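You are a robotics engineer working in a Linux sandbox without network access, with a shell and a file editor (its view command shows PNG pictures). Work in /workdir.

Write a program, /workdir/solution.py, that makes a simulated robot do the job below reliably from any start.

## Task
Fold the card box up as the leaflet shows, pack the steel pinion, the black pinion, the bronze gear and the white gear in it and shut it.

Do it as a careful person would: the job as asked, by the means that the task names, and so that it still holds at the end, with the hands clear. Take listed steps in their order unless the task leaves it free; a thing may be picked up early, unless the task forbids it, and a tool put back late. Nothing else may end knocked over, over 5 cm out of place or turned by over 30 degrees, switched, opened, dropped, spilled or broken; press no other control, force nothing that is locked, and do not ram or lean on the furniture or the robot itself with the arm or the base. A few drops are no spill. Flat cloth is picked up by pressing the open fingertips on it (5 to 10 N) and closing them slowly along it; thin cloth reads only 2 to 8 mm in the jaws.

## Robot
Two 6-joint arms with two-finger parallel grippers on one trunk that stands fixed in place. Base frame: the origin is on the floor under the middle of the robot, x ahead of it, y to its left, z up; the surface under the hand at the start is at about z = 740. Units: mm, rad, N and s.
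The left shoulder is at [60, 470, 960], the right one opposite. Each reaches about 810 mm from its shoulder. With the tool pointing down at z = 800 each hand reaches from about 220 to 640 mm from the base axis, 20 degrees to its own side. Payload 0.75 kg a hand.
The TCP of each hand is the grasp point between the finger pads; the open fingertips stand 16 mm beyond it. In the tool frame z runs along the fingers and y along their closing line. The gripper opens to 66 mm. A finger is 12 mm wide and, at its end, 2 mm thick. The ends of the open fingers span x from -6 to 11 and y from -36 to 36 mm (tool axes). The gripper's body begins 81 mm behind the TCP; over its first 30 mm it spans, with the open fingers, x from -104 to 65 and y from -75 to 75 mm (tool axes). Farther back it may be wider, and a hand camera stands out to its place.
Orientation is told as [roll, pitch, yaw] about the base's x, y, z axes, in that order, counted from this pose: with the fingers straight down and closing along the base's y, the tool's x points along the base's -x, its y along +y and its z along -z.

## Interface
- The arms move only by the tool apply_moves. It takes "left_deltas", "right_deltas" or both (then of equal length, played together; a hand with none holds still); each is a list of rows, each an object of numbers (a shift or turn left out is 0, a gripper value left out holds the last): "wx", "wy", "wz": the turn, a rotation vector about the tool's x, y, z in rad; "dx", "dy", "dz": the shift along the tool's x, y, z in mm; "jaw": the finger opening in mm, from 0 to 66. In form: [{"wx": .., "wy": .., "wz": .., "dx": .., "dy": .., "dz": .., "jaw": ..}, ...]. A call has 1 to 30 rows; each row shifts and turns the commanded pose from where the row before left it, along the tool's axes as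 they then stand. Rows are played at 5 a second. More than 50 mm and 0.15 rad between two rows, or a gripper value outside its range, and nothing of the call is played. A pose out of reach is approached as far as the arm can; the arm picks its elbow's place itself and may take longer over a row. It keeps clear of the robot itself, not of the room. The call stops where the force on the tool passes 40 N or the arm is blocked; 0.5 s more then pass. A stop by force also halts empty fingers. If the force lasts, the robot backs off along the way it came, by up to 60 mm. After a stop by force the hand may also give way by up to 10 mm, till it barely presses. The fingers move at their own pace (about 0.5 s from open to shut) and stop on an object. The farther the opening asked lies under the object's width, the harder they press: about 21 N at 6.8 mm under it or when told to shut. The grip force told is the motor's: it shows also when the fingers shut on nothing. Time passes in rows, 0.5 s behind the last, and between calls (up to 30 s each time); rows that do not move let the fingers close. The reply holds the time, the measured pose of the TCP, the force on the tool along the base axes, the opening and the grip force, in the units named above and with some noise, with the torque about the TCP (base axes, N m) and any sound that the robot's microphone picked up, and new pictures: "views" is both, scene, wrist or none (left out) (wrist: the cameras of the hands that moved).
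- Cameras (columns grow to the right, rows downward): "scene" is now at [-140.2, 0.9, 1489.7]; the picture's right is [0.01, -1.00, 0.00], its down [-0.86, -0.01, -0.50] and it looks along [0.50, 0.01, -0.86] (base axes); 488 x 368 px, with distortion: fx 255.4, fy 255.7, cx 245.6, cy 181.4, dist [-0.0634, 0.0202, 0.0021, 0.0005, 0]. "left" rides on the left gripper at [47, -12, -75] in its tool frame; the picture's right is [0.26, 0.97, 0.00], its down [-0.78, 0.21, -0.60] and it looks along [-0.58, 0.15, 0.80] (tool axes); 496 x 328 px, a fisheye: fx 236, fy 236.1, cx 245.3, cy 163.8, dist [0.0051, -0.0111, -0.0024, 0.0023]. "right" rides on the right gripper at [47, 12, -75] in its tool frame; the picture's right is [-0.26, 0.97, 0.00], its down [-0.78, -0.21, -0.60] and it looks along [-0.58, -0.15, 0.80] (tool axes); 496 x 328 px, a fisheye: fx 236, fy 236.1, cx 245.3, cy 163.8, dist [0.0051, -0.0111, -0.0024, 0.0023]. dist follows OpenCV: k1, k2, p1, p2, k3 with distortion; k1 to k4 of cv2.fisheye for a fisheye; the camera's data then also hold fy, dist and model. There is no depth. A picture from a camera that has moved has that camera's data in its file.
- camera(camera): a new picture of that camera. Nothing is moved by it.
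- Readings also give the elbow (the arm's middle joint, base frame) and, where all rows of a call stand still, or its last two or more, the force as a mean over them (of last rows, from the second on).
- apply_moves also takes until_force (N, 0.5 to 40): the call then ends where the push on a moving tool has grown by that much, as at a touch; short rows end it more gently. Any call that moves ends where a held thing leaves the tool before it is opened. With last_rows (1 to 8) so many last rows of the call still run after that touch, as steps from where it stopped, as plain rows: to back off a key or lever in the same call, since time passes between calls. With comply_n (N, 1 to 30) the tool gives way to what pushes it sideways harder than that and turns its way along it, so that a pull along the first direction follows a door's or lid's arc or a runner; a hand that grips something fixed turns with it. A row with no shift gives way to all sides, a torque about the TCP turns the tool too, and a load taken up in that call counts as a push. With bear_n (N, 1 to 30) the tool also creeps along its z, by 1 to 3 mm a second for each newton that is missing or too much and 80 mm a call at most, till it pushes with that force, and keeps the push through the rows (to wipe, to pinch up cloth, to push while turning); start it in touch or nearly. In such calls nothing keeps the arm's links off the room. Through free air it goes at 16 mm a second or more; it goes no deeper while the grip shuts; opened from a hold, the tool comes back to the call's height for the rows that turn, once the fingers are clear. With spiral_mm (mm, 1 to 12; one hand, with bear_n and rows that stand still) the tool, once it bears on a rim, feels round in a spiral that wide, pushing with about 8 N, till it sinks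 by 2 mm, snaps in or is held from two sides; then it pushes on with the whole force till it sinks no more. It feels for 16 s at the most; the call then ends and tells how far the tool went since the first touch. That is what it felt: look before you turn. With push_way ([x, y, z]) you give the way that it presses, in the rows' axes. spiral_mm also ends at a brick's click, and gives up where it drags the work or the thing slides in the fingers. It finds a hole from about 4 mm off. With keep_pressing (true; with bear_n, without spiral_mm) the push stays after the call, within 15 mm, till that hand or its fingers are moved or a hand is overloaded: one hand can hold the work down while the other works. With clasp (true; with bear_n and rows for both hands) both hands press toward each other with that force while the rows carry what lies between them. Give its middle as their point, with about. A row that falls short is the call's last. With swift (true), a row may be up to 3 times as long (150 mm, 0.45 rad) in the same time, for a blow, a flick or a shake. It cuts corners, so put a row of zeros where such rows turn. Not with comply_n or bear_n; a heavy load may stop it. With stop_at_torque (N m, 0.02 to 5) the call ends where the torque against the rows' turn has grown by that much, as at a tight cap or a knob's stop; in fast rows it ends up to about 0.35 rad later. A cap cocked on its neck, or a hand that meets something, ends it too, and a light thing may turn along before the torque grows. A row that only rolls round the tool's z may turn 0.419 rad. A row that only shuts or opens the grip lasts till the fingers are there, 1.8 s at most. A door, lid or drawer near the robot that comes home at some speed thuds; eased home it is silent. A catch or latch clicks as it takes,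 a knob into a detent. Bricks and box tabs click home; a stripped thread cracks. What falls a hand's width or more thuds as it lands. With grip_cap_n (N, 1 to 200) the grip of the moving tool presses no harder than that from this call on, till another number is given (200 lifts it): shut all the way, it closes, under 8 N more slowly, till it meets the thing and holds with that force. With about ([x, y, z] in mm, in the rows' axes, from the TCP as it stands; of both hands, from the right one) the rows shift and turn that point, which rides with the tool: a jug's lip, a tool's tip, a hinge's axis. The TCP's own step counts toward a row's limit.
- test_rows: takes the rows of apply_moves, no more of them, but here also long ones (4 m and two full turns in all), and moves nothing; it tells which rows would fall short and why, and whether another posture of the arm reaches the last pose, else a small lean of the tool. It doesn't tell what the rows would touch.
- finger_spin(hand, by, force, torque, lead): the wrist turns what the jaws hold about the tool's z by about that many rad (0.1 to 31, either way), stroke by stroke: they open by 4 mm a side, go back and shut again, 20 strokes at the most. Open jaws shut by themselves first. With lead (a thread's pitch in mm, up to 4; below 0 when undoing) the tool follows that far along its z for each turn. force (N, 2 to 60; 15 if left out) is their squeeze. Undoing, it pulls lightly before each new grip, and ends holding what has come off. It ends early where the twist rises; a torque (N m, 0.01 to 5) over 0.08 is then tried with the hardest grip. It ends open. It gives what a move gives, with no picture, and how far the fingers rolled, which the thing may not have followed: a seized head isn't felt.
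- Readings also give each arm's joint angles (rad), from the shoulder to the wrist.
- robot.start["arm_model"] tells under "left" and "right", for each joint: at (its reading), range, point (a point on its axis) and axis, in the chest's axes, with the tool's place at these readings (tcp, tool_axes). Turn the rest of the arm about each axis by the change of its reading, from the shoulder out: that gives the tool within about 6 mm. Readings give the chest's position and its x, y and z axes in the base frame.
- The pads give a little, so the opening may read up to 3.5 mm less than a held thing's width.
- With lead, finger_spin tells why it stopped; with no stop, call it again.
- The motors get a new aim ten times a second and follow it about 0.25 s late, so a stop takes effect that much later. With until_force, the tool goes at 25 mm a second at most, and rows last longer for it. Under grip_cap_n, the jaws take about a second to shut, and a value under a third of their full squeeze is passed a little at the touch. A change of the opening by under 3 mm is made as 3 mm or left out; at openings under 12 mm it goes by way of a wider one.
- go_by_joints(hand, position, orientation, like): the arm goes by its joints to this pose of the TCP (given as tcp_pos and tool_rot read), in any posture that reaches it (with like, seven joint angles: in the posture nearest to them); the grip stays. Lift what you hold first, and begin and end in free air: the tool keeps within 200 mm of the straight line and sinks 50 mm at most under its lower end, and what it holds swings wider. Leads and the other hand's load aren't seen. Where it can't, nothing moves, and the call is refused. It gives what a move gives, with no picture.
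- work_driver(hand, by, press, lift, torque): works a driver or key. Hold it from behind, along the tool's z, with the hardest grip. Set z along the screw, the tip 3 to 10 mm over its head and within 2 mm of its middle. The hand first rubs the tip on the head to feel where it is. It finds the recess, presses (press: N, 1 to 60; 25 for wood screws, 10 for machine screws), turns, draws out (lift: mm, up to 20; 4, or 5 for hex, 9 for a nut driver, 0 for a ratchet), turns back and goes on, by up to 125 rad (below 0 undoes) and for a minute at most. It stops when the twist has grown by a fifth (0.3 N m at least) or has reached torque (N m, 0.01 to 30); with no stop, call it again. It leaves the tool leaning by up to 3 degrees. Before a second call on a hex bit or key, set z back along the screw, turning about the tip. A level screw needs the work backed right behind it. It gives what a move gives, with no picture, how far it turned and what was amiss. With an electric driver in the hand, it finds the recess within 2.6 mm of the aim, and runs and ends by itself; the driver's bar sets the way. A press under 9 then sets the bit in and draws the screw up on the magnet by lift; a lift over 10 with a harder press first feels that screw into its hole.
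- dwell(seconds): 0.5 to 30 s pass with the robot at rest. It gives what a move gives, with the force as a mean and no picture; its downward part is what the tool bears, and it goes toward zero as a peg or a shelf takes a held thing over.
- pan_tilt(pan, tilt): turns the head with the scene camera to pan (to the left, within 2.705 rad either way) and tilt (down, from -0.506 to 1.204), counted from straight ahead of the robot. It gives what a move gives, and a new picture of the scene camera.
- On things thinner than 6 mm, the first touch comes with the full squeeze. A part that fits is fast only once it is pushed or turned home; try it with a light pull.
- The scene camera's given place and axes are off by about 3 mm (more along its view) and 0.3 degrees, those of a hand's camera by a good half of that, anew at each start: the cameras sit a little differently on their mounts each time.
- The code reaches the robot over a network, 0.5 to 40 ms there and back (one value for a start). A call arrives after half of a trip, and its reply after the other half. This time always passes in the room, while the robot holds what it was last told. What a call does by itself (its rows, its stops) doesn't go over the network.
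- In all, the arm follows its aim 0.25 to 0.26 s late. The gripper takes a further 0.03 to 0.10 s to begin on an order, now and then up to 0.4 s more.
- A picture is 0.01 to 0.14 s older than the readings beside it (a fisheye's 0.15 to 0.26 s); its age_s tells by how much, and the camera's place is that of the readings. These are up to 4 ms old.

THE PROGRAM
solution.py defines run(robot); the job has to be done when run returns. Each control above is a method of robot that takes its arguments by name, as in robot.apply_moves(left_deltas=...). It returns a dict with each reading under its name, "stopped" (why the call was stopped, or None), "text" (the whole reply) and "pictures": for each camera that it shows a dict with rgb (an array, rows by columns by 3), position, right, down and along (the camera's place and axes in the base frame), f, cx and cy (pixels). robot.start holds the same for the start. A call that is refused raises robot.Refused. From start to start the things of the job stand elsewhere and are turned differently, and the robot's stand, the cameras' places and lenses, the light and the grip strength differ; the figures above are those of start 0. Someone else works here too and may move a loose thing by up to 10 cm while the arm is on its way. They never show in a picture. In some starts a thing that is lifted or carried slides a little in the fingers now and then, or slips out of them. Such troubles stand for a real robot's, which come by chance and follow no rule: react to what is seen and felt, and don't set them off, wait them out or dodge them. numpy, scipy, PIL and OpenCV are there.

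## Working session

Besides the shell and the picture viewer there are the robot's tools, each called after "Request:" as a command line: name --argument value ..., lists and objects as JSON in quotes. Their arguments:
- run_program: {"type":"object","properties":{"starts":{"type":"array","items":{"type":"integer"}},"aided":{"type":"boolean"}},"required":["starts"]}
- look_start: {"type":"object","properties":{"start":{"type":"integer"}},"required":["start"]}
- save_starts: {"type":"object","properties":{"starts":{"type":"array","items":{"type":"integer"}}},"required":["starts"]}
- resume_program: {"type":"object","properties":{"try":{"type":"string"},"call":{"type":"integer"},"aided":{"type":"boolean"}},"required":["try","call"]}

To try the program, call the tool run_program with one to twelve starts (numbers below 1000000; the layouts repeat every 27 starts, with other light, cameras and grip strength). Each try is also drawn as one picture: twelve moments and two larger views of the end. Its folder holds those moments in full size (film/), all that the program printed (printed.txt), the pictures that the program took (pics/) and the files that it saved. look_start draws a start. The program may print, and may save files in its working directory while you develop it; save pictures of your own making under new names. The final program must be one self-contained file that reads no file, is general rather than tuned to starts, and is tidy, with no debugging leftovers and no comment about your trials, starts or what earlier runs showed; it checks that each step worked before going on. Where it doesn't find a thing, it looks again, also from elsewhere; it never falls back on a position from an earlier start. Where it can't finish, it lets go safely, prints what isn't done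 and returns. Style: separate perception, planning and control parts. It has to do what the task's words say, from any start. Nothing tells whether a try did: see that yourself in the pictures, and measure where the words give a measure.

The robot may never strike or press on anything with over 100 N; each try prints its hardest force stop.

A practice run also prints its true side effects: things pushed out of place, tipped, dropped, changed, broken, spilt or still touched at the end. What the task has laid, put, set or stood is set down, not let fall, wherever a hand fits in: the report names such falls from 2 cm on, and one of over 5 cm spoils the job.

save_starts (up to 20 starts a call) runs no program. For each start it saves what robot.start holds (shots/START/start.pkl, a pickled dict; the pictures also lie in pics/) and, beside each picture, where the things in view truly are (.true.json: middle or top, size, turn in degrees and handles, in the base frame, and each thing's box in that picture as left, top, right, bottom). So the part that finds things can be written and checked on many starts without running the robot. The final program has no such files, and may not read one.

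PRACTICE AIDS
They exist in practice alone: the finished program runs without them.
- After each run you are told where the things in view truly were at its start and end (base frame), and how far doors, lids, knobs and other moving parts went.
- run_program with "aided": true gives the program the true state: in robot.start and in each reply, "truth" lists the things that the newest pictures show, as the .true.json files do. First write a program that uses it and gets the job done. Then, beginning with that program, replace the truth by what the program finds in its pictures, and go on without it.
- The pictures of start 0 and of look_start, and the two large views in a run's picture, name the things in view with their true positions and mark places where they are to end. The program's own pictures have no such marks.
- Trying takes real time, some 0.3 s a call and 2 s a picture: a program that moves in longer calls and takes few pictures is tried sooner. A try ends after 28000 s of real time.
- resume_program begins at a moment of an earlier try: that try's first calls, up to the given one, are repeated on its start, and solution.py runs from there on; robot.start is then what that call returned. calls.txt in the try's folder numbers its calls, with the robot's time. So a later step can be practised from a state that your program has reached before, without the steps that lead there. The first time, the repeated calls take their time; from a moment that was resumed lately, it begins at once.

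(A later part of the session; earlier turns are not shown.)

```bash
cd /workdir && cat src/b_perception.py
```

```text
# ----------------------------------------------------------------------------
# Perception: the card's outline against the blue mat
# ----------------------------------------------------------------------------
MAT_HUE = -0.43  # log(red / blue) of the mat once grey is neutral; the card has the opposite
# How far the head camera's mount and an arm's build (see forward) usually are from nominal.
MOUNT = vec(2, 2, 3, 0.004, 0.004, 0.004)
FLAWS = vec(0.03, 0.015, 0.015, 0.06, 0.03, 0.06, 4, 4, 3, 0.007, 0.007, 1.5, 1.5, 1.2, 1.5)


def border_samples(step=5.0):
    """Points round both faces of each panel of the flat blank: (face number, point, outward normal)."""
    faces, points, normals = [], [], []
    for face, ((*_, outline), height) in enumerate(product(PANELS.values(), (0, CARD))):
        corners = np.c_[np.array(outline, float), np.full(len(outline), height)]
        ends = np.roll(corners, -1, 0)
        winding = np.sign(np.cross(corners, ends)[:, 2].sum())
        for a, b in zip(corners, ends):
            count = int(np.ceil(np.linalg.norm(b - a) / step))
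            for share in np.arange(count) / count:
                faces.append(face)
                points.append(a + share * (b - a))
                normals.append(np.cross(unit(b - a), EZ) * winding * (share > 0))
    return np.array(faces), np.array(points), np.array(normals)


FACE, BORDER, OUTWARD = border_samples()
ROUGH = ~OUTWARD.any(1) | (np.arange(len(FACE)) % 10 == 0)  # the corners and a few points between


def placed(box, chosen=ROUGH):
    """Chosen points of the border in the base frame, and the axes of their panels."""
    frames = (box.pose @ np.array(list(box.panel_frames().values())))[FACE[chosen] // 2]
    return np.einsum("nij,nj->ni", frames[:, :3, :3], BORDER[chosen]) + frames[:, :3, 3], frames[:, :3, :3]


def paint(shape, pixels, chosen=ROUGH):
    """Mask of the panels whose borders lie at these pixels."""
    mask = np.zeros(shape, np.uint8)
    for corners in np.split(np.round(pixels * 8).astype(np.int32), np.flatnonzero(np.diff(FACE[chosen])) + 1):
        cv2.fillPoly(mask, [corners], 1, shift=3)
    return mask


def sample(image, pixels):
    return map_coordinates(image, [pixels[..., 1], pixels[..., 0]], order=1, cval=0)


def red_gain(rgb):
    """The factor on red that takes out a camera's colour cast, judged by the mat."""
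    colour = cv2.GaussianBlur(rgb, (0, 0), 2).reshape(-1, 3).astype(float)
    colour = colour[colour.sum(1) > 210]
    hue = np.log((colour[:, 0] + 1) / (colour[:, 2] + 1))
    return np.exp(MAT_HUE - np.median(hue[hue < np.percentile(hue, 3) + 0.2]))


class View(Camera):
    """A picture with its hue (mat -1, grey 0, card +1) and the warmth that shows their edges.

    `given` is the camera's nominal pose; for a hand's camera it is relative to the tool, and
    `q` holds that arm's joint readings.
    """

    def __init__(self, data, gain, name, q=None):
        super().__init__(data)
        self.name, self.q = name, q
        self.given = self.pose if q is None else np.linalg.inv(forward(name, q)) @ self.pose
        self.colour = cv2.GaussianBlur(self.rgb.astype(np.float32), (0, 0), 0.6) * np.float32([gain, 1, 1])
        red, blue = self.colour[..., 0], self.colour[..., 2]
        self.hue = np.log((red + 6) / (blue + 6)) / -MAT_HUE
        self.warmth = red - blue
        self.kind = np.sign(self.hue) * (np.abs(self.hue) > 0.5)

    def pose_for(self, mounts, flaws):
        carrier = forward(self.name, self.q, flaws[self.name]) if self.name in HANDS else np.eye(4)
        return carrier @ self.given @ mounts[self.name]

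    def table_grid(self, low, high, cell, height=0):
        """A grid of (x, y) over the table, and where the picture shows it."""
        grid = np.dstack(np.mgrid[low[0]:high[0]:cell, low[1]:high[1]:cell])
        return grid, self.project(np.dstack([grid, np.full(grid.shape[:2], TABLE + height)]))

    def silhouette(self, box):
        return paint(self.hue.shape, self.project(placed(box)[0]))

    def mismatch(self, box):
        """The area (mm2) that shows mat where the box should be, less that which shows card there."""
        pixel = np.linalg.norm(self.pose[:3, 3] - box.pose[:3, 3]) / self.focal[0]
        return -cv2.sumElems(self.kind * self.silhouette(box))[0] * pixel ** 2

    def single_out(self, box):
        """Disregard things of the card's colour that do not join the box, such as the leaflet's drawings."""
        patches = cv2.connectedComponents(np.uint8(self.kind > 0))[1]
        self.kind[(patches > 0) & ~np.isin(patches, patches[self.silhouette(box) > 0])] = 0

    def outline(self, box, pose):
        """The border points that lie on the box's expected outline, their pixels and its normals."""
        points, axes = placed(box, ...)
        outward = np.einsum("nij,nj->ni", axes, OUTWARD)
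        away = outward + axes[:, :, 2] * np.sign(BORDER[:, 2:] - CARD / 2)
        pixels = self.project(points, pose)
        along = self.project(points + np.cross(outward, axes[:, :, 2]), pose) - pixels
        normal = np.c_[-along[:, 1], along[:, 0]] / (np.linalg.norm(along, axis=1)[:, None] + 1e-9)
        normal *= np.sign(((self.project(points + away, pose) - pixels) * normal).sum(1))[:, None]
        fine = paint(tuple(5 * n for n in self.hue.shape), 5 * pixels, ...)

        def covered(offset):
            return map_coordinates(fine, 5 * (pixels + offset * normal).T[::-1], order=0) > 0

        keep = OUTWARD.any(1) & covered(-2.5) & ~np.any([covered(d) for d in (0.35, 1, 2.5, 5)], 0)
        return np.flatnonzero(keep), pixels[keep], normal[keep]

    def edges(self, box, pose, reach):
        """Look across the box's expected outline, so many pixels each way, for the true one."""
        keep, pixels, normal = self.outline(box, pose)
        span = np.arange(-reach - 3, reach + 3.1, 0.5)
        lines = pixels[:, None] + span[:, None] * normal[:, None]
        hue, warmth = sample(self.hue, lines), sample(self.warmth, lines)
        drop = np.where((hue[:, :-12] > 0.5) & (hue[:, 12:] < -0.5), warmth[:, 4:-8] - warmth[:, 8:-4], 0)
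        best = (drop * (1 - 0.5 * np.abs(span[6:-6]) / reach)).argmax(1)
        rows = np.arange(len(keep))
        found = drop[rows, best] > 10
        window = warmth[rows[:, None], best[:, None] + np.arange(13)][found]
        share = np.clip((window - window[:, -1:]) / (window[:, :1] - window[:, -1:]), -0.2, 1.2)
        offset = span[best[found]] + share.sum(1) / 2 - 0.25
        return Edges(self, keep[found], pixels[found] + offset[:, None] * normal[found], normal[found])


class Edges:
    """Points of the border, and the lines in a picture on which they were found."""

    def __init__(self, view, chosen, pixels, normals):
        self.view, self.chosen, self.pixels, self.normals = view, chosen, pixels, normals

    def misses(self, box, pose):
        seen = self.view.project(placed(box, self.chosen)[0], pose)
        return ((seen - self.pixels) * self.normals).sum(1)


def adjust(views, model, spread, reaches):
    """Fit model(values) = [(box, camera pose) for each view] to the outline in the views.

    `spread` tells how large the values may be. Gives the values and, for each view, how many
    edge points agree with them.
    """
    scaled = np.zeros(len(spread))
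    for reach in reaches:
        found = [view.edges(*state, reach) for view, state in zip(views, model(scaled * spread))]

        def misses(x):
            return [edges.misses(*state) for edges, state in zip(found, model(x * spread))]

        error = np.concatenate(misses(scaled))
        slope = np.array([np.concatenate(misses(scaled + 1e-3 * e)) - error
                          for e in np.eye(len(spread))]).T / 1e-3
        step = np.zeros(len(spread))
        for _ in range(6):
            weight = 1 / (1 + ((error + slope @ step) / max(0.6, reach / 6)) ** 2)
            normal = slope.T @ (slope * weight[:, None]) + np.eye(len(spread))
            step = -np.linalg.solve(normal, slope.T @ (weight * error) + scaled)
        scaled = scaled + step
    agree = [int((np.abs(error) < 1).sum()) for error in misses(scaled)]
    return scaled * spread, agree


def search_box(view, box, turns):
    """The place at which a box of this shape, turned by one of `turns`, best covers the card."""
    cell, corner = 4.0, vec(-250, -850)
    grid, pixels = view.table_grid(corner, (950, 850), cell)
    ground = sample(view.kind, pixels)
    ground[grid[..., 0] < 50] = 0
    eye, half, best = view.pose[:3, 3], 95, (-np.inf, None)
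    for yaw in box.place[2] + np.radians(turns):
        points = placed(Box((*box.place[:2], yaw), box.angles))[0]
        shadow = eye + (points - eye) * (TABLE - eye[2]) / (points[:, 2:] - eye[2])
        inside = paint((2 * half + 1,) * 2, (shadow[:, 1::-1] - box.place[1::-1]) / cell + half)
        pattern = 2.0 * inside - cv2.dilate(inside, np.ones((9, 9)))
        scores = cv2.matchTemplate(ground, pattern.astype(np.float32), cv2.TM_CCORR)
        cells = np.unravel_index(scores.argmax(), scores.shape)
        if scores.max() > best[0]:
            best = scores.max(), (*((np.array(cells) + half) * cell + corner), yaw)
    return Box(best[1], box.angles)


def search_creases(views, box, ranges, likely):
    """Try creases through their ranges, alone and with the next panel keeping its direction.
    Where the outline tells nothing, they get their likely angles."""
    def cost(trial):
        change = sum(abs(trial.angles[name] - likely[name]) for name in ranges)
        return sum(view.mismatch(trial) for view in views) + 3 * change

    pairs = [(name, None) for name in ranges] + [(PANELS[name][0], name) for name in ranges]
    for name, child in 2 * [pair for pair in pairs if pair[0] in ranges]:
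        trials = [box]
        for angle in (*np.arange(*ranges[name], 4), likely[name]):
            angles = {name: angle}
            if child:
                angles[child] = np.clip(box.angles[child] + box.angles[name] - angle, *ranges[child])
            trials.append(box.folded(angles))
        box = min(trials, key=cost)
    return box


def fit_box(views, box, unsure=()):
    """Fit a box that is about right to the views; also gives how many edge points agree."""
    def changed(values):
        bends = {name: box.angles[name] + bend for name, bend in zip(names, values[3:])}
        return Box(box.place + values[:3], box.angles).folded(bends)

    names = [name for name, angle in box.angles.items() if abs(angle) > 3 or name in unsure]
    spread = np.r_[10, 10, 0.05, [6 if name in unsure else 2 for name in names]]
    values, agree = adjust(views, lambda x: [(changed(x), view.pose) for view in views], spread, (8, 5, 3, 2))
    return changed(values), agree[0]


def find_box(views, before, hoped):
    """The box after work on some creases: they got to the hoped-for angles, sprang back or stayed."""
    def candidate(angles, bonus):
        box = search_box(views[0], before.folded(angles), range(-24, 25, 3))
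        likely = box.angles
        box = search_box(views[0], search_creases(views[:1], box, ranges, likely), (-1.5, 0, 1.5))
        box = search_creases(views, Box(fit_box(views[:1], box, hoped)[0].place, box.angles), ranges, likely)
        return sum(view.mismatch(box) for view in views) - bonus, box

    ranges = {name: (min(before.angles[name] - 4, angle - 20, angle / 2), max(before.angles[name] + 4, angle + 20))
              for name, angle in hoped.items()}
    found = [candidate(hoped, 600)]
    if hoped:
        found += [candidate({name: 0.55 * angle for name, angle in hoped.items()}, 250), candidate({}, 0)]
    return fit_box(views, min(found, key=lambda result: result[0])[1], hoped)


def is_there(view, box):
    """Whether a picture, in which the arms may hide much, shows hardly any mat where the box should be."""
    kinds = view.kind[cv2.erode(view.silhouette(box), np.ones((5, 5))) > 0]
    return (kinds < 0).sum() < 40 + 0.04 * (kinds > 0).sum()


def nudge(values):
    """A small shift (mm) and turn (rad) as a pose."""
    return frame(turn(values[3:]), values[:3])


def calibrate(views, box):
    """Camera mounts and arm flaws that make all pictures of the flat blank agree.

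    Gives the box, {camera: mount error}, {hand: flaws} and each view's agreeing edge points.
    """
    def unpack(values):
        shift, mounts, flaws = np.split(values, (3, 21))
        return (Box(box.place + shift), dict(zip(CAMERAS, map(nudge, mounts.reshape(3, 6)))),
                dict(zip(HANDS, flaws.reshape(2, -1))))

    def model(values):
        blank, mounts, flaws = unpack(values)
        return [(blank, view.pose_for(mounts, flaws)) for view in views]

    spread = np.r_[10, 10, 0.03, MOUNT, 0.55 * MOUNT, 0.55 * MOUNT, FLAWS, FLAWS]
    values, agree = adjust(views, model, spread, (40, 40, 25, 15, 8, 4, 3))
    return (*unpack(values), agree)


def convex_cover(mask):
    """The least convex region that holds a mask, specks aside."""
    cover = np.zeros(mask.shape, np.uint8)
    points = cv2.findNonZero(cv2.morphologyEx(np.uint8(mask), cv2.MORPH_OPEN, np.ones((7, 7))))
    return cover if points is None else cv2.fillConvexPoly(cover, cv2.convexHull(points), 1)


def foreign_share(view, box, pixels):
    """For a grid over the table: how much a cell differs from the mat or the card that should
    be there, and whether that can be told (on the table, and not on the card's outline)."""
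    card = view.silhouette(box)
    off_mat = (0.7 - view.warmth / np.median(view.warmth[view.hue < -0.7])) / 0.35
    off_card = (np.abs(view.hue - 1.35) - 0.7) / 0.25
    border = cv2.morphologyEx(card, cv2.MORPH_GRADIENT, np.ones((3, 3)))
    table = convex_cover(sample(np.where(card, view.kind, -view.kind), pixels) > 0.9)
    return (sample(np.clip(np.where(card, off_card, off_mat), 0, 1), pixels),
            sample(np.float32(border == 0), pixels) * cv2.erode(table, np.ones((7, 7))))


def find_gears(view, box):
    """Middles of round things of a gear's size that lie on the mat or the card, best first."""
    def share(amount, zone):
        kernel = np.float32(zone / zone.sum())
        return cv2.filter2D(amount, -1, kernel) / np.maximum(cv2.filter2D(known, -1, kernel), 0.7)

    cell = 2.0
    grid, pixels = view.table_grid((100, -660), (900, 660), cell, 7)
    foreign, known = foreign_share(view, box, pixels)
    _, patches, sizes, _ = cv2.connectedComponentsWithStats(np.uint8(foreign > 0.3))
    bulk = np.where(sizes[:, cv2.CC_STAT_AREA] * cell ** 2 > 9000, 2.5, 0.8).astype(np.float32)[patches]
    foreign = foreign * known
    radius = np.hypot(*np.mgrid[-22:23, -22:23]) * cell
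    score = share(foreign, radius < 18) - share(foreign * bulk, (radius > 32) & (radius < 41))
    score[(np.abs(grid - (425, 0)) > (260, 600)).any(-1)] = 0
    gears = []
    while score.max() > 0.45:
        middle = grid[np.unravel_index(score.argmax(), score.shape)]
        score[np.linalg.norm(grid - middle, axis=-1) < 30] = 0
        for _ in range(3):
            weight = foreign * (np.linalg.norm(grid - middle, axis=-1) < 29)
            middle = np.tensordot(weight, grid) / weight.sum()
        if all(np.linalg.norm(middle - other) > 37 for other in gears):
            gears.append(middle)
    return gears


def bare_spots(view, box):
    """Places on the table with room for a gear, and how many mm of bare mat lie all round them."""
    cell = 4.0
    grid, pixels = view.table_grid((200, -640), (760, 640), cell)
    bare = np.uint8((sample(view.hue, pixels) < -0.6) & (foreign_share(view, box, pixels)[0] < 0.3))
    room = cv2.distanceTransform(np.pad(bare, 1), cv2.DIST_L2, 5)[1:-1, 1:-1] * cell
    return grid[room > 36], room[room > 36]
```

```bash
cd /workdir && cat src/c_control.py src/d_plan.py
```

```text
# ----------------------------------------------------------------------------
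# Control
# ----------------------------------------------------------------------------
# How far a joint's aim must lead it: against friction (rad), and against the arm's weight
# (rad for each m of the hand's lever).
FRICTION = vec(2.6, 19.0, 7.6, 2.0, 3.3, 2.8) / 1000
SAG = vec(0, 45, 14, 75, 25, 0) / 1000
STIFFNESS = vec(160, 300, 400, 85, 100, 80)  # N m per rad
HOLDING = 18.0  # a hand that stands and presses down this hard must not lose force to friction
OPEN = 66.0
FREE = np.zeros(3)


class Failure(Exception):
    """A try at a step went wrong."""


class Hopeless(Exception):
    """There is no use in trying again."""


class Step:
    """A point of a path: true tool pose, finger opening and the force to press with."""

    def __init__(self, pose=None, jaw=None, push=None):
        self.pose, self.jaw, self.push = pose, jaw, push


class Arm:
    """One arm: its readings, its calibration and the pose that it is commanded to."""

    def __init__(self, hand, reply):
        self.hand = hand
        self.flaws = np.zeros(len(FLAWS))
        self.jaw = OPEN
        self.read(reply)
        self.halt()

    def read(self, reply):
        self.q = inverse(self.hand, read_pose(reply, self.hand))
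        self.opening = reply[self.hand + "_opening"]
        self.force = np.array(reply[self.hand + "_ft_force"])

    @property
    def pose(self):
        return forward(self.hand, self.q, self.flaws)

    @property
    def target(self):
        return forward(self.hand, self.goal, self.flaws)

    def joints_for(self, pose):
        ideal = pose
        for _ in range(3):
            q = inverse(self.hand, ideal) - self.flaws[:6]
            ideal = pose @ np.linalg.inv(forward(self.hand, q, self.flaws)) @ forward(self.hand, q + self.flaws[:6])
        if q[2] < 0.27 or q[1] > 1.2 or not 0.1 < q[4] < 2.17 or max(abs(q[3]), abs(q[5])) > 3.02:
            raise Failure(f"the {self.hand} arm cannot reach {np.round(pose[:3, 3])}")
        return q

    def aim_for(self, q, push):
        """The command that brings the joints to q against their friction and presses there."""
        before, way = self.goal + self.strain(self.push), np.linalg.norm(q - self.goal)
        self.bias *= np.exp(-way / 0.7)
        self.goal, self.push = q, push
        after = q + self.strain(push)
        if way < 1e-4 and push[2] < -HOLDING:
            before = q + self.strain(FREE)
        share = np.minimum(1, np.abs(after - before) / 0.003)
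        self.lead += (np.sign(after - before) * FRICTION - self.lead) * share
        return forward(self.hand, after + self.lead + self.bias)

    def strain(self, push):
        """How far the joints give under the arm's weight and a push."""
        tip, hand = jacobian(self.hand, self.goal, (TIP * EZ, -110 * EZ)).transpose(1, 0, 2) / 1000
        return tip @ push / STIFFNESS + SAG * hand[:, 2]

    def row_to(self, aim, jaw):
        step = np.linalg.inv(self.aim) @ aim
        self.aim, self.jaw = aim, jaw
        values = [*step[:3, 3], *rotvec_of(step[:3, :3]), jaw]
        return dict(zip(("dx", "dy", "dz", "wx", "wy", "wz", "jaw"), map(float, values)))

    def settle(self):
        """Go on from where the tool has come to rest."""
        self.goal = self.q.copy()

    def resync(self):
        """Go on from where the tool is, with the command as it stands."""
        self.settle()
        self.bias = inverse(self.hand, self.aim) - self.q - self.lead - self.strain(self.push)

    def halt(self):
        """At the start and after a stop the robot commands about what holds the arm where it is."""
        self.settle()
        self.push, self.lead, self.bias = np.zeros(3), np.zeros(6), np.zeros(6)
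        self.aim = forward(self.hand, self.q + 0.8 * self.strain(FREE))
        self.anchored = False


class Rig:
    """Moves both arms along paths of true tool poses and takes pictures."""

    def __init__(self, robot):
        self.robot = robot
        self.reply = robot.start
        self.arms = {hand: Arm(hand, robot.start) for hand in HANDS}
        self.mounts = {name: np.eye(4) for name in CAMERAS}
        self.gains = {}
        self.clicks = 0

    def take(self, reply):
        self.reply = reply
        self.clicks += reply["text"].partition("heard:")[2].partition("\n")[0].count("click")
        for arm in self.arms.values():
            arm.read(reply)

    def play(self, paths, speed=150.0, rest=0, together=False):
        """Run {hand: [pose or Step, ...]} and so many rows at rest; fails if the arms are stopped.

        With `together` the hands reach each of their steps at the same time.
        """
        legs = {hand: self._legs(hand, path, speed) for hand, path in paths.items()}
        if together:
            counts = np.max([[leg[2] for leg in way] for way in legs.values()], 0)
            legs = {hand: [(a, b, n) for (a, b, _), n in zip(way, counts)] for hand, way in legs.items()}
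        tracks = {hand: self._track(hand, way) for hand, way in legs.items()}
        count = max(map(len, tracks.values())) + rest
        for track in tracks.values():
            track += track[-1:] * (count - len(track))
        rows = {hand: [] for hand in paths}
        for k in range(count):
            moves = {}
            for hand, track in tracks.items():
                arm, (q, jaw, push) = self.arms[hand], track[k]
                moves[hand] = (arm.aim, arm.aim_for(q, push), jaw)
            parts = int(np.max([np.divide(distance(a, b), (48, 0.145))
                                for a, b, _ in moves.values()])) + 1
            for hand, (a, b, jaw) in moves.items():
                rows[hand] += [self.arms[hand].row_to(blend(a, b, (i + 1) / parts), jaw)
                               for i in range(parts)]
            if max(map(len, rows.values())) > 26 or k == count - 1:
                self._send(rows)
                rows = {hand: [] for hand in paths}

    def _legs(self, hand, path, speed):
        """A path as (from, to, number of rows), with what its steps leave out filled in."""
        arm = self.arms[hand]
        legs, last = [], Step(arm.target, arm.jaw, arm.push)
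        for step in path:
            step = step if isinstance(step, Step) else Step(step)
            step = Step(last.pose if step.pose is None else step.pose,
                        last.jaw if step.jaw is None else step.jaw,
                        last.push if step.push is None else np.asarray(step.push, float))
            shift, swing = distance(last.pose, step.pose)
            size = max(shift, swing * 280, 2 * np.linalg.norm(step.push - last.push))
            legs.append((last, step, max(1, int(np.ceil(size * 5 / speed - 0.01)))))
            last = step
        return legs

    def _track(self, hand, legs):
        """Rows of (joints, jaw, push) along straight lines."""
        return [(self.arms[hand].joints_for(blend(a.pose, b.pose, share)),
                 a.jaw + share * (b.jaw - a.jaw), a.push + share * (b.push - a.push))
                for a, b, count in legs for share in np.arange(1, count + 1) / count]

    def _send(self, rows):
        self.take(self.robot.apply_moves(**{hand + "_deltas": r for hand, r in rows.items()}))
        if self.reply["stopped"] or "out of reach" in self.reply["text"]:
            for hand in HANDS if self.reply["stopped"] else rows:
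                self.arms[hand].halt()
            raise Failure(self.reply["stopped"] or "a pose was out of reach")

    def go(self, paths, speed=250.0, within=None):
        """Move through free air, then correct until the fingertips are within so many mm."""
        self.play(paths, speed, rest=1 if within else 0)
        goals = {hand: self.arms[hand].target for hand in paths}
        for _ in range(4 if within else 0):
            off = {}
            for hand, goal in goals.items():
                arm = self.arms[hand]
                if np.linalg.norm(apply(arm.pose, EZ * TIP) - apply(goal, EZ * TIP)) > within:
                    chance = 0.35 * (arm.goal - arm.q)  # this much of a miss will not repeat
                    arm.resync()
                    arm.bias -= chance
                    off[hand] = [goal]
            if not off:
                break
            self.play(off, speed, rest=1)

    def touch(self, paths, force=6.0):
        """End the paths just over a surface and settle the fingertips on it."""
        self.play({hand: path + [Step(push=-force * EZ)] for hand, path in paths.items()}, 60, rest=1)
        for hand in paths:
            self.arms[hand].settle()

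    def wait(self, seconds, **pushes):
        """Keep still, with the commands in the middle of the joints' friction so that nothing creeps."""
        rows = {}
        for hand, arm in self.arms.items():
            arm.lead, arm.push = np.zeros(6), pushes.get(hand, arm.push)
            rows[hand] = [arm.row_to(arm.aim_for(arm.goal, arm.push), arm.jaw)]
        self._send(rows)
        self.take(self.robot.dwell(seconds=seconds))

    def anchor(self, hand):
        """In free air, give the arm's command outright; rows only tell how it changes."""
        arm = self.arms[hand]
        if not arm.anchored:
            angles = Rotation.from_matrix(arm.aim[:3, :3] @ TOOL_DOWN.T).as_euler("xyz")
            self.take(self.robot.go_by_joints(hand=hand, position=arm.aim[:3, 3].tolist(),
                                              orientation=angles.tolist(),
                                              like=list(self.reply[hand + "_joint angles"])))
            arm.anchored = True

    def turn_head(self, pan, tilt):
        self.take(self.robot.pan_tilt(pan=pan, tilt=tilt))

    def calibrate(self, mounts, flaws):
        self.mounts = mounts
        for hand, arm in self.arms.items():
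            arm.flaws = flaws[hand]

    def picture(self, name, path=None):
        """A view; a hand first goes along a path and comes to rest, as its pictures lag."""
        if path:
            self.play({name: path}, 300, rest=3)
        data = self.robot.camera(camera=name)["pictures"][name]
        if name not in self.gains:
            self.gains[name] = red_gain(data["rgb"])
        view = View(data, self.gains[name], name, self.arms[name].q if name in HANDS else None)
        view.pose = view.pose_for(self.mounts, {hand: arm.flaws for hand, arm in self.arms.items()})
        return view


# ----------------------------------------------------------------------------
# Planning: where the hands, the box and the gears go
# ----------------------------------------------------------------------------
SIDES = {"near": -1, "far": 1}
ENDS = {"front": -1, "back": 1}
# Places of the box at which both arms can work on a panel, clear of the robot's base plate.
WORK = {"near": (408, 45, 0), "far": (354, -80, 0), "front": (375, -45, 0), "back": (375, 45, 0),
        "lid": (360, 14, 0)}
# Per side wall: attitude of the prying hand (a low corner of its fingertip leads), holder's lean.
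PRYING = {"near": (attitude(105, 8, 15), 33), "far": (attitude(78, -12, 21), 28)}
SWEPT = {"near": 152, "far": 148}  # how far the fingertip has to go for a side to stay upright
# Rolling the inner wall over: front wall's angle, bend beyond it, fingertip's distance from the
# crease, lean, force and drag. Then drawing it in while its tabs scrape: y, lean, force and lift.
ROLL = ((70, 28, 20, 22, 3), (88, 32, 18, 24, 5), (90, 48, 17, 26, 8), (90, 62, 17, 26, 10),
        (88, 76, 17, 26, 11), (86, 90, 17, 24, 11), (85, 104, 19, 22, 10), (86, 118, 23, 20, 9, 2),
        (88, 132, 28, 16, 7, 3), (90, 142, 32, 16, 5, 3), (90, 144, 38, 16, 4, 2), (90, 144, 48, 10, 3, 2))
PULL = ((-54, 8, 5, 2), (-61, 6, 9, 3), (-65, 4, 14, 4), (-68, 2, 18, 4), (-70, 0, 22, 4),
        (-72, -2, 25, 3), (-72, -3.5, 25, 0), (-72, -4.5, 12, 0), (-68, -5, 0, 0))
SLOTS = {"left": vec((32, 33), (-32, 33), (-32, -24), (32, -24)),
         "right": vec((32, -24), (-32, -24), (-32, 33), (32, 33))}
GEAR_COUNT = 4
DISC = 11.0  # how thick a gear is beside its hub
REACH = 580.0  # from the shoulder to the wrist
PACK_LEAN = 12
LOW = 26.0  # gears are carried this high, just clear of the others


def at(box, point, rotation, finger=None, jaw=None, push=None):
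    """A step with the fingertips' middle, or the tip on the side `finger`, at a point of the
    box frame."""
    across = 0.0 if finger is None else np.sign(rotation[:, 1] @ finger) * jaw / 2
    force = None if push is None else box.pose[:3, :3] @ np.asarray(push, float)
    return Step(box.pose @ tip_pose(point, rotation, across), jaw, force)


def on(box, angles, panel, point):
    """Where a point of the flat blank is in the box frame with the creases at these angles."""
    return apply(box.folded(angles).panel_frames()[panel], point)


def axes(closing, fingers):
    return np.array([np.cross(closing, fingers), closing, fingers]).T


def between(a, b, degrees):
    return a * np.cos(np.radians(degrees)) + b * np.sin(np.radians(degrees))


def swung(out, degrees):
    """Direction of a panel that lay along `out` and is raised, and the way that it moves."""
    return between(out, EZ, degrees), between(EZ, -out, degrees)


def leaning(hand, lean, lean_x=0.0):
    """Fingers closing along x and pointing away from the hand's own side, its bulk outward."""
    s = side_of(hand)
    return attitude(90 * s, lean_x, -lean * s)


def stretch(hand, pose):
    return np.linalg.norm(apply(pose, -200 * EZ) - shoulder(hand))


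def home(hand):
    """Out of the head camera's sight of the work."""
    return tip_pose((300, 520 * side_of(hand), TABLE + 170), attitude(0))


def drawn_in(hand, pose, reach):
    """The pose, moved toward the shoulder as far as the arm's reach demands."""
    pose = pose.copy()
    while stretch(hand, pose) > reach:
        pose[:2, 3] += 5 * unit((shoulder(hand) - pose[:3, 3])[:2] * (0.3, 1))
    return pose


def way_home(hand, pose, box):
    """Up and out along the fingers, then over all the card that stands on the hand's side."""
    card = placed(box, ...)[0]
    tip = apply(pose, TIP * EZ)
    top = max([TABLE + 75, *card[(card[:, 1] - tip[1]) * side_of(hand) > -30, 2]])
    out = frame(position=np.clip(top + 30 - tip[2], 0, 90) * unit(EZ - pose[:3, 2])) @ pose
    over, end = out.copy(), home(hand)
    over[2, 3] = max(out[2, 3], top + 45)
    end[2, 3] = max(end[2, 3], over[2, 3])
    return [drawn_in(hand, out, REACH + 12), drawn_in(hand, over, REACH + 12), Step(end, OPEN), home(hand)]


def viewpoint(hand, target, rotation, far):
    """A pose within reach from which the hand's camera looks at a target from so far away."""
    s = side_of(hand)
    camera, sight = vec(47, -12 * s, -75), unit((-0.58, 0.15 * s, 0.8))
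    return drawn_in(hand, frame(rotation, target - rotation @ (camera + far * sight)), REACH - 20)


def survey_poses(hand, box):
    """Views of the blank with the wrist turned every way, which show up the arm's flaws."""
    s = side_of(hand)
    middle = np.maximum(apply(box.pose, (0, 60, 0)), (340, -np.inf, 0))
    views = ((0, -20, 0, 280, 20), (0, -20, 30, 240, 80), (90, 5, -15, 260, 20), (130, 10, -5, 260, -20),
             (90, -15, 15, 300, 80), (0, 10, 10, 290, 20), (-45, -10, 15, 240, 20), (-90, 0, 26, 230, 20),
             (-70, -15, 5, 270, -10), (0, -10, 40, 250, 20))
    return [viewpoint(hand, middle + s * aside * EY, attitude(-s * heading, lean_x, -s * lean_y), far)
            for heading, lean_x, lean_y, far, aside in views]


def drag_pose(box, hand, spot, height):
    return tip_pose(apply(box.pose, (*spot, height)), leaning(hand, 15, -10))


def drag_spots(start, end):
    """A spot on the flat card for each hand that it can reach all the way."""
    def merit(hand, spot):
        poses = [drag_pose(box, hand, spot, 0) for box in (start, end)]
        room = min(min(pose[0, 3] - 245, REACH - stretch(hand, pose)) for pose in poses)
        return min(room, 15) - 0.05 * abs(spot[0]) + 0.02 * abs(spot[1])

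    walled = max(start.angles["near side"], start.angles["far side"]) > 20
    rows = {"left": (150, 175, 200), "right": (-135,) if walled else (-30, -60, -110)}
    return {hand: max(((x, y) for x in range(-60, 61, 15) for y in rows[hand]),
                      key=lambda spot: merit(hand, spot)) for hand in HANDS}


def swept_area(box):
    """All that the card covers on its way to and between the work places."""
    places = [box.place + share * (WORK["near"] - box.place) for share in np.linspace(0, 1, 8)]
    for a, b in (("near", "far"), ("far", "front"), ("front", "back"), ("back", "lid")):
        places += list(np.linspace(WORK[a], WORK[b], 5))
    return cKDTree(np.vstack([apply(Box(place).pose, BORDER)[:, :2] for place in places]))


def gear_attitude(hand, point, lean):
    """Fingers leaning away from the shoulder, toward a point."""
    way = unit(point - shoulder(hand)[:2])
    return attitude(np.degrees(np.arctan2(way[1], way[0])), *(lean * way))


def lean_of(rotation):
    return np.degrees(np.arccos(-rotation[2, 2]))


def gear_pose(point, height, rotation):
    """The fingertips' lowest edge so high over a point of the table."""
    lowest = min(1, lean_of(rotation) / 20) * TIP_X * rotation[:, 0]
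    return tip_pose(vec(*point, TABLE + height) - lowest, rotation)


def reaches(hand, point, rotation):
    """Whether a hand gets to a gear, and above it, with neither elbow nor wrist straight."""
    poses = [gear_pose(point, height, rotation) for height in (DISC, 85)]
    limit = REACH - 10 + max(0, lean_of(rotation) - 30)
    return all(stretch(hand, pose) < limit and inverse(hand, pose)[4] > 0.2 for pose in poses)


def picking_attitude(hand, gear):
    """The least lean at which a hand reaches a gear."""
    for lean in range(PACK_LEAN, 51, 2):
        if reaches(hand, gear, gear_attitude(hand, gear, lean)):
            return gear_attitude(hand, gear, lean)
    raise Failure("a gear is out of reach")


def gear_hand(point):
    return "left" if point[1] > 0 else "right"


def parking_spot(hand, gear, rotation, spots, room, area):
    """Of the bare spots that the card never comes to, a roomy one near the hand's far corner."""
    x, y = (spots * (1, side_of(hand))).T
    usable = (x < 582) & (y > 300) & (y < 522) & (area.query(spots)[0] > 52)
    cost = np.hypot(x - 560, y - 460) + 4 * np.maximum(0, 62 - room)
    for spot in spots[usable][np.argsort(cost[usable])]:
        if all(reaches(hand, point, rotation) for point in np.linspace(spot, gear, 7)[:-1]):
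            return spot
    raise Failure("no room to set a gear aside")


def free_slot(slots, taken):
    """The first slot that has room for a gear, or else the roomiest."""
    return max(slots, key=lambda slot: min([50, *(np.linalg.norm(slot - other) for other in taken)]))


def packing_way(box, hand, gear, slot):
    """(point, height) from a gear to its slot: low over the table, round the lid, over a wall."""
    lane = [(185, 250), (178, 110), (135, 35)] if hand == "left" else [(slot[0], -128)]
    *lane, spot = (apply(box.pose, (*point, 0))[:2] for point in (*lane, slot))
    return [(point, LOW) for point in (gear, *lane)] + [(lane[-1], 68), (spot, 68)]


def ear_grip(box, side, end, angle, jaw, high=30, force=0.0):
    """The fingers across an ear from above, with the ear folded to this angle."""
    out, away = SIDES[side] * EX, ENDS[end] * EY
    up, inward = swung(out, np.interp(angle, (0, 45), (box.angles[f"{side} side"], 90)))
    fingers = between(-up, between(away, inward, max(angle, 10)), 8 if side == "near" else 5)
    closing = SIDES[side] * np.cross(between(away, inward, max(angle, 10)), up)
    point = 81.5 * out + 78.2 * away + 1.5 * EZ + high * up + 45 * between(away, inward, angle)
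    return at(box, point, axes(closing, fingers), jaw=jaw, push=force * between(away, inward, angle + 90))


def rolled(box, front, bend):
    """The inner wall's frame when it is bent by `bend` from the front wall."""
    rim = min(90, 0.58 * bend)
    return box.folded({"front": front, "rim": rim, "inner": bend - rim}).panel_frames()["inner"]


def roll_finger(box, front, bend, radius, lean, force, drag=0.0, back=0.0):
    """The leading fingertip on the inner wall, so far from its crease."""
    wall = rolled(box, front, bend)
    return at(box, apply(wall, (0, -141.4 - radius, -back)), attitude(0, -5, lean), EY, OPEN,
              force * wall[:3, 2] - drag * wall[:3, 1])


def over_rim(box, bend):
    """One finger keeps the front wall upright while the other rests on the inner wall."""
    return astride(box, apply(rolled(box, 90, bend), (0, -163.4, 0)), vec(0, -84, 30))


def lid_carry(box, back, lid):
    """The lower finger under the flap, with the back wall and the lid at these angles."""
    rotation = attitude(0, -10, -np.interp(back + lid, (55, 110), (35, 25)))
    inward = rotation[:, 2] if back + lid < 60 else -swung(EY, back + lid)[0]
    edge = on(box, {"back": back, "lid": lid}, "flap", (0, 330, 0))
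    return at(box, edge + 32 * inward, rotation, EY, np.interp(back, (40, 70), (OPEN, 28)))


def wing_grip(box, side, angle, jaw, along=115):
    """The fingers across a wing from the flap's end. They fold it to this angle and keep the
    lid steep enough for the wrist."""
    steeper = np.interp(angle, (30, 120), (0, max(0, 48 - box.angles["back"] - box.angles["lid"])))
    lid = box.folded({"back": box.angles["back"] + steeper}).panel_frames()["lid"]
    wing, normal = (lid[:3, :3] @ way for way in swung(SIDES[side] * EX, angle))
    lean = np.interp(angle, (60, 135), (8, 33 if side == "near" else 22))
    point = apply(lid, (77 * SIDES[side], 134.6 + along, CARD / 2)) + 33 * wing
    return at(box, point, axes(-normal, -between(lid[:3, 1], wing, lean)), jaw=jaw)


def flap_grip(box, angle, jaw, out=24):
    """The fingers across the flap, which they fold to this angle while they draw the lid back."""
    give = np.interp(angle, (40, 110), (0, 1))
    angles = {"flap": angle, "back": box.angles["back"] - 9 * give, "lid": box.angles["lid"] - 7 * give}
    flap = box.folded(angles).panel_frames()["flap"]
    fingers = -between(flap[:3, 1], -flap[:3, 0], np.interp(angle, (20, 110), (0, 25)))
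    return at(box, apply(flap, (0, 287.4 + out, CARD / 2)), axes(-flap[:3, 2], fingers), jaw=jaw)


def behind_lid(box, back, lid, up, gap=0.0):
    """The upper finger on the lid's outer face, so far up from its hinge."""
    point = on(box, {"back": back, "lid": lid}, "lid", (0, 134.6 + up, -gap))
    return at(box, point, attitude(0, -5, -60), -EY, 56, FREE)


def behind_wall(box, back, gap=0.0):
    """The shut fingers at the top of the back wall's outer face, or so far behind it and higher."""
    point = on(box, {"back": back}, "back", (0, 132, 0)) + gap * vec(0, 1, 0.5)
    return at(box, point, attitude(0, -5, -np.interp(back, (30, 42), (48, 57))), -EY, 0, FREE)


def astride(box, inner, outer, push=FREE):
    """One fingertip at each of two points in the box's middle plane, `inner` nearer its middle."""
    line = inner - outer
    lean = np.degrees(np.arctan(line[2] / line[1]))
    return at(box, inner, attitude(0, -5, lean), line, min(OPEN, np.linalg.norm(line)), push)


def over_hinge(box, lid):
    """One finger keeps the back wall upright while the other bends the lid down."""
    angles = {"back": 90, "lid": lid}
    return astride(box, on(box, angles, "lid", (0, 179.6, 0)), on(box, angles, "back", (0, 121.5, 0)), -8 * EY)


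def over_flap(box, lid, flap, gap=0.0, push=FREE):
    """One finger holds the lid down while the other bends the flap in."""
    angles = {"back": 90, "lid": lid, "flap": flap}
    return astride(box, on(box, angles, "lid", (0, 250.6, -gap)), on(box, angles, "flap", (0, 315.4, -gap)), push)


def on_lid(box, lid, lean=4):
    """One finger on the lid, the other clear of the front wall."""
    point = on(box, {"back": 90, "lid": lid}, "lid", (0, 250.6, 0))
    return at(box, point, attitude(0, -5, lean), EY, 62, FREE)
```

```bash
cd /workdir && sed -n 1,340p src/e_job.py
```

```text
# ----------------------------------------------------------------------------
# The job
# ----------------------------------------------------------------------------
class Job:
    """The leaflet's steps. Each begins and ends with the hands at home and is checked by a look."""

    def __init__(self, robot):
        self.rig = Rig(robot)
        self.box = None
        self.scene = None
        self.doing = "finding the box"
        self.unsure = {}
        self.presses = 0
        self.packed = []
        self.fallen = []

    def do(self):
        self.survey()
        self.fold()
        self.pack()
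        self.close()

    def fold(self):
        for side in SIDES:
            self.attempt(f"folding the {side} side up", lambda: self.fold_side(side), self.over(f"{side} side", 84), 6)
        for end in ENDS:
            self.attempt(f"folding the {end} ears in", lambda: self.fold_ears(end), lambda: not self.open_ears(end))
        self.attempt("raising the front wall", self.raise_front, self.over("front", 28), 6)
        self.attempt("locking the front wall", self.lock_front, self.is_locked)
        self.attempt("raising the back wall", self.raise_back, self.over("back", 25))
        for side in SIDES:
            self.attempt(f"folding the {side} wing", lambda: self.fold_wing(side), self.over(f"{side} wing", 76))
        self.attempt("folding the flap", self.fold_flap, self.over("flap", 48))

    def pack(self):
        self.attempt("packing the gears", self.pack_one, lambda: len(self.packed) == GEAR_COUNT, 14)

    def close(self):
        self.attempt("shutting the lid", self.shut, self.is_shut)

    def give_up(self):
        try:
            self.let_go()
        except Failure as problem:
            print(f"The hands could not be drawn back ({problem}).")

    def over(self, crease, least):
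        return lambda: self.box.angles[crease] > least

    def attempt(self, name, action, done, tries=4):
        """Act and look until the step is done. An action marks the creases that it works on."""
        outer, self.doing = self.doing, name
        for _ in range(tries):
            if done():
                break
            try:
                action()
            except Failure as problem:
                print(f"{name}: {problem}")
            self.let_go()
            self.look(self.unsure)
            self.unsure = {}
        if not done():
            raise Hopeless("it did not work in several tries")
        self.doing = outer

    # Looking

    def find_blank(self):
        """Look for the flat blank with the head, turning it if need be."""
        for pan, tilt in ((0, 0.95), (0.4, 0.95), (-0.4, 0.95)):
            self.rig.turn_head(pan, tilt)
            scene = self.rig.picture("scene")
            box, agree = fit_box([scene], search_box(scene, Box((350, 0, 0)), range(-72, 73, 4)))
            if agree > 60:
                return scene, box
        raise Hopeless("the blank is not in sight")

    def survey(self):
        """Find the blank and calibrate arms and cameras on it."""
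        rig = self.rig
        rig.go({hand: [home(hand)] for hand in HANDS})
        for hand in HANDS:
            rig.anchor(hand)
        for _ in range(3):
            scene, box = self.find_blank()
            views = [scene]
            for hand in HANDS:
                views += [rig.picture(hand, [pose]) for pose in survey_poses(hand, box)]
                rig.go({hand: [home(hand)]}, 300)
            if distance(self.find_blank()[1].pose, box.pose)[0] > 3:
                continue
            self.box, mounts, flaws, agree = calibrate(views, box)
            if np.median(agree) > 60:
                rig.calibrate(mounts, flaws)
                return self.look()
        raise Hopeless("the pictures of the blank do not agree")

    def inspect(self, point, lean=-22, far=300):
        """A picture of a point of the box frame by the nearer hand, from above or, with the
        fingers leaning forward, from the robot's side."""
        target = apply(self.box.pose, point)
        hand = gear_hand(target)
        pose, over_home = viewpoint(hand, target, attitude(0, lean), far), home(hand)
        over_home[2, 3] = max(over_home[2, 3], pose[2, 3])
        view = self.rig.picture(hand, [over_home, pose])
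        self.rig.go({hand: [over_home, home(hand)]}, 300)
        return view

    def look(self, hoped=None):
        """Update the box; `hoped` gives the angles hoped for at the creases just worked on."""
        hoped, before = hoped or {}, self.box
        for pan in (None, 0.4, -0.4):
            if pan:
                self.rig.turn_head(pan, 0.95)
            self.scene = self.rig.picture("scene")
            box, agree = find_box([self.scene], before, hoped)
            if agree > 60:
                break
        else:
            raise Hopeless("the box is not to be seen")
        self.box = box
        if any(name.endswith((" side", " ear")) for name in hoped):
            closer = self.inspect((0, 70 * np.sign(box.place[1]), 0))
        elif max(hoped.get("front", 0), hoped.get("lid", 0)) > 80:
            closer = self.inspect((60, -80, 50), 25)
        else:
            return
        closer.single_out(box)
        self.box = find_box([self.scene, closer], Box(box.place, before.angles), hoped)[0]

    def approach(self, paths, speed=250.0):
        """Go near the box and make sure that nobody has moved it meanwhile."""
        self.rig.go(paths, speed)
        if not is_there(self.rig.picture("scene"), self.box):
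            raise Failure("the box has been moved")

    def tip(self, hand, finger=None):
        """Where the fingertips' middle, or the tip on the side `finger`, is in the box frame."""
        arm = self.rig.arms[hand]
        pose = np.linalg.inv(self.box.pose) @ arm.pose
        across = 0.0 if finger is None else np.sign(pose[:3, 1] @ finger) * arm.jaw / 2
        return apply(pose, (TIP_X, across, TIP))

    def slid(self, hand):
        """How far the box has taken a hand along that presses on it."""
        arm = self.rig.arms[hand]
        return (apply(arm.pose, TIP * EZ) - apply(arm.target, TIP * EZ)) @ self.box.pose[:3, :3] * (1, 1, 0)

    # Holding and moving the box

    def hold(self, hand, y, rotation, force):
        """Press the box's floor on the table with shut fingers."""
        rig, box = self.rig, self.box
        self.approach({hand: [at(box, (0, y - 40 * np.sign(rotation[1, 2]), 110), rotation, jaw=0)]})
        rig.go({hand: [at(box, (0, y, 60), rotation), at(box, (0, y, 16), rotation)]})
        rig.touch({hand: [at(box, (0, y, 7), rotation)]})
        rig.play({hand: [Step(push=-force * EZ)]}, 100)

    def let_go(self):
        """Ease off, open the fingers, back out and go home."""
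        rig = self.rig
        for hand in sorted(HANDS, key=lambda hand: -rig.arms[hand].push[2]):
            arm = rig.arms[hand]
            if distance(arm.target, home(hand))[0] < 10:
                continue
            grips = arm.opening > arm.jaw + 1
            rig.play({hand: [Step(push=FREE, jaw=min(OPEN, arm.opening + 14) if grips else None)]}, rest=2)
            arm.resync()
            rig.go({hand: way_home(hand, arm.target, self.box.folded(self.unsure))}, 300)
        for hand in HANDS:
            rig.anchor(hand)

    def bring(self, name):
        """Slide the blank to a work place, with no gear in its way."""
        for _ in range(5):
            self.clear_gears()
            shift, swing = distance(self.box.pose, Box(WORK[name]).pose)
            if shift < 12 and swing < 0.05:
                return
            self.drag(Box(WORK[name], self.box.angles))
            self.let_go()
            self.look()
        raise Failure("the blank does not slide into place")

    def drag(self, end):
        rig, start = self.rig, self.box
        spots = drag_spots(start, end)

        def over(box, hand, height):
            return drag_pose(box, hand, spots[hand], height)

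        self.approach({hand: [Step(over(start, hand, 90), 0)] for hand in HANDS})
        rig.go({hand: [over(start, hand, 16)] for hand in HANDS})
        rig.touch({hand: [over(start, hand, 6)] for hand in HANDS}, 7)
        paths = {hand: [] for hand in HANDS}
        for hand, path in paths.items():
            off = rig.arms[hand].target @ np.linalg.inv(over(start, hand, 0))
            for place in np.linspace(start.place, end.place, 7)[1:]:
                way = over(Box(place), hand, 0)[:3, 3] - over(start, hand, 0)[:3, 3]
                pull = 2.5 * way / max(np.linalg.norm(way), 5)
                path.append(Step(off @ over(Box(place), hand, 0), push=pull - 7 * EZ))
        rig.play(paths, 70, rest=1, together=True)
        rig.play({hand: [Step(push=FREE), frame(position=30 * EZ) @ rig.arms[hand].target] for hand in HANDS})
        self.box = end

    # Gears

    def pick(self, hand, gear, rotation, floor=0.0, jaw=56):
        """Take a gear by its hub, the fingertips resting on its disc; gives where it was."""
        def over(height):
            return gear_pose(gear, floor + height, rotation)

        rig = self.rig
        view = rig.picture(hand, [Step(over(75), OPEN)])
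        seen = [other for other in find_gears(view, self.box) if np.linalg.norm(other - gear) < 18]
        if not seen:
            raise Failure("the gear is no longer there")
        gear = gear + (seen[0] - gear) * np.interp(lean_of(rotation), (20, 34), (0.6, 0.1))
        rig.go({hand: [Step(over(60), jaw), over(15.5)]}, 120, 2)
        rig.play({hand: [Step(jaw=31)]}, rest=1)
        rig.touch({hand: [over(DISC + 1)]}, 4)
        rig.play({hand: [Step(jaw=0, push=-2 * EZ)]}, rest=3)
        if not self.holds_gear(hand):
            raise Failure("no gear is in the fingers")
        rig.arms[hand].settle()
        return gear

    def holds_gear(self, hand):
        return 14 < self.rig.arms[hand].opening < 54

    def put(self, hand, rotation, way, floor):
        """Carry the gear through (point, height of its underside) and set it down at the end."""
        rig, spot = self.rig, way[-1][0]
        path = [Step(gear_pose(point, DISC + height, rotation), push=FREE) for point, height in way]
        rig.go({hand: path + [gear_pose(spot, DISC + floor + 7, rotation)]}, 150, 2)
        if not self.holds_gear(hand):
            raise Failure("the gear has left the fingers")
        rig.touch({hand: [gear_pose(spot, DISC + floor + 1, rotation)]}, 5)
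        rig.play({hand: [Step(jaw=rig.arms[hand].opening + 12, push=FREE)]}, rest=3)
        rig.go({hand: [gear_pose(spot, 85, rotation)]}, 150)

    def carry(self, hand, rotation, way, floor=0.0):
        """Put the gear at the end of its way, or back at the start if the arm is stopped."""
        try:
            self.put(hand, rotation, way, floor)
        except Failure:
            arm = self.rig.arms[hand]
            if self.holds_gear(hand) and arm.jaw == 0:
                gaps = [np.linalg.norm(vec(*point, TABLE + DISC + height) - arm.pose[:3, 3]) for point, height in way]
                self.put(hand, rotation, way[int(np.argmin(gaps))::-1], 0.0)
            raise

    def park(self, gear):
        hand = gear_hand(gear)
        rotation = picking_attitude(hand, gear)
        spot = parking_spot(hand, gear, rotation, *bare_spots(self.scene, self.box), swept_area(self.box))
        gear = self.pick(hand, gear, rotation)
        self.carry(hand, rotation, [(gear, LOW), (spot, LOW)])

    def clear_gears(self):
        """Set aside the gears that lie in the card's way."""
        def in_the_way():
            area = swept_area(self.box)
            gears = [gear for gear in find_gears(self.scene, self.box) if area.query(gear)[0] < 44
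                     or abs(gear[1]) < 300]
            return sorted(gears, key=lambda gear: -abs(gear[1]))

        self.attempt("setting the gears aside", lambda: self.park(in_the_way()[0]), lambda: not in_the_way(), 12)

    def loose_gears(self, views):
        """The gears in the box that were not set down there, in its frame, and those outside it."""
        inside, outside = [], []
        for view in views:
            for gear in find_gears(view, self.box):
                local = apply(np.linalg.inv(self.box.pose), (*gear, TABLE))[:2]
                if np.abs(local).max() > 80:
                    outside.append(gear)
                elif all(np.linalg.norm(local - other) > 25 for other in self.packed + inside):
                    inside.append(local)
        return inside, outside

    def pack_one(self):
        self.fetch()
        inside, outside = self.loose_gears([self.scene])
        if not inside and not outside:
            points = ((78, -20, 0), (230, 260, 0), (230, -120, 0), (0, -260, 0))
            inside, outside = self.loose_gears([self.inspect(point, far=390) for point in points])
        if inside:
            return self.reseat(inside[0])
        if not outside:
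            raise Failure("no gear is in sight")
        gear = min(outside, key=lambda gear: abs(gear[1]))
        hand = gear_hand(gear)
        rotation = gear_attitude(hand, self.box.place[:2], PACK_LEAN)
        if not reaches(hand, gear, rotation):
            return self.park(gear)
        slot = free_slot(SLOTS[hand], self.packed)
        gear = self.pick(hand, gear, rotation)
        self.carry(hand, rotation, packing_way(self.box, hand, gear, slot), CARD)
        self.packed.append(slot)

    def reseat(self, local):
        """Set a gear that has slipped into the box properly in a slot, if the fingers have room."""
        tried = sum(np.linalg.norm(local - other) < 25 for other in self.fallen)
        self.fallen.append(local)
        if tried < 2 and np.abs(local - (0, 3)).max() < 43:
            rotation = gear_attitude("right", self.box.place[:2], PACK_LEAN)
            slot = free_slot(sorted(SLOTS["right"], key=lambda slot: np.linalg.norm(slot - local)), self.packed)
            gear, spot = (apply(self.box.pose, (*point, 0))[:2] for point in (local, slot))
            gear = self.pick("right", gear, rotation, CARD, 36)
            self.carry("right", rotation, [(gear, LOW + CARD), (spot, LOW + CARD)], CARD)
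            local = slot
        self.packed.append(local)

    # Leaflet steps 2 and 3: side walls and ears

    def set_down(self, foot, out, rotation, force):
        """Set the right hand's outer fingertip on the table, open, at a point of the box frame."""
        def finger(height):
            return at(self.box, foot + height * EZ, rotation, out, OPEN)

        self.rig.go({"right": [finger(45), finger(15)]}, 200, 2)
        self.rig.touch({"right": [finger(5)]}, force)

    def pry(self, hinge, out, width, rotation, upto):
        """Raise a flat panel by friction on its edge until it keeps a gap. The left fingers
        rest on the floor and first slide the card against the right fingertip. Gives where
        the panel's hinge has been felt to be."""
        rig, box, holder = self.rig, self.box, self.rig.arms["left"]

        def finger(point, push=None):
            return at(box, point, rotation, out, OPEN, push)

        def on_edge(rise, down=0.0):
            angle = np.degrees(np.arcsin(rise / width))
            along, way = swung(out, angle)
            return finger(hinge + (width - 1.5) * along, min(angle / 5, 5) * way - 13 * along - down * EZ)
```

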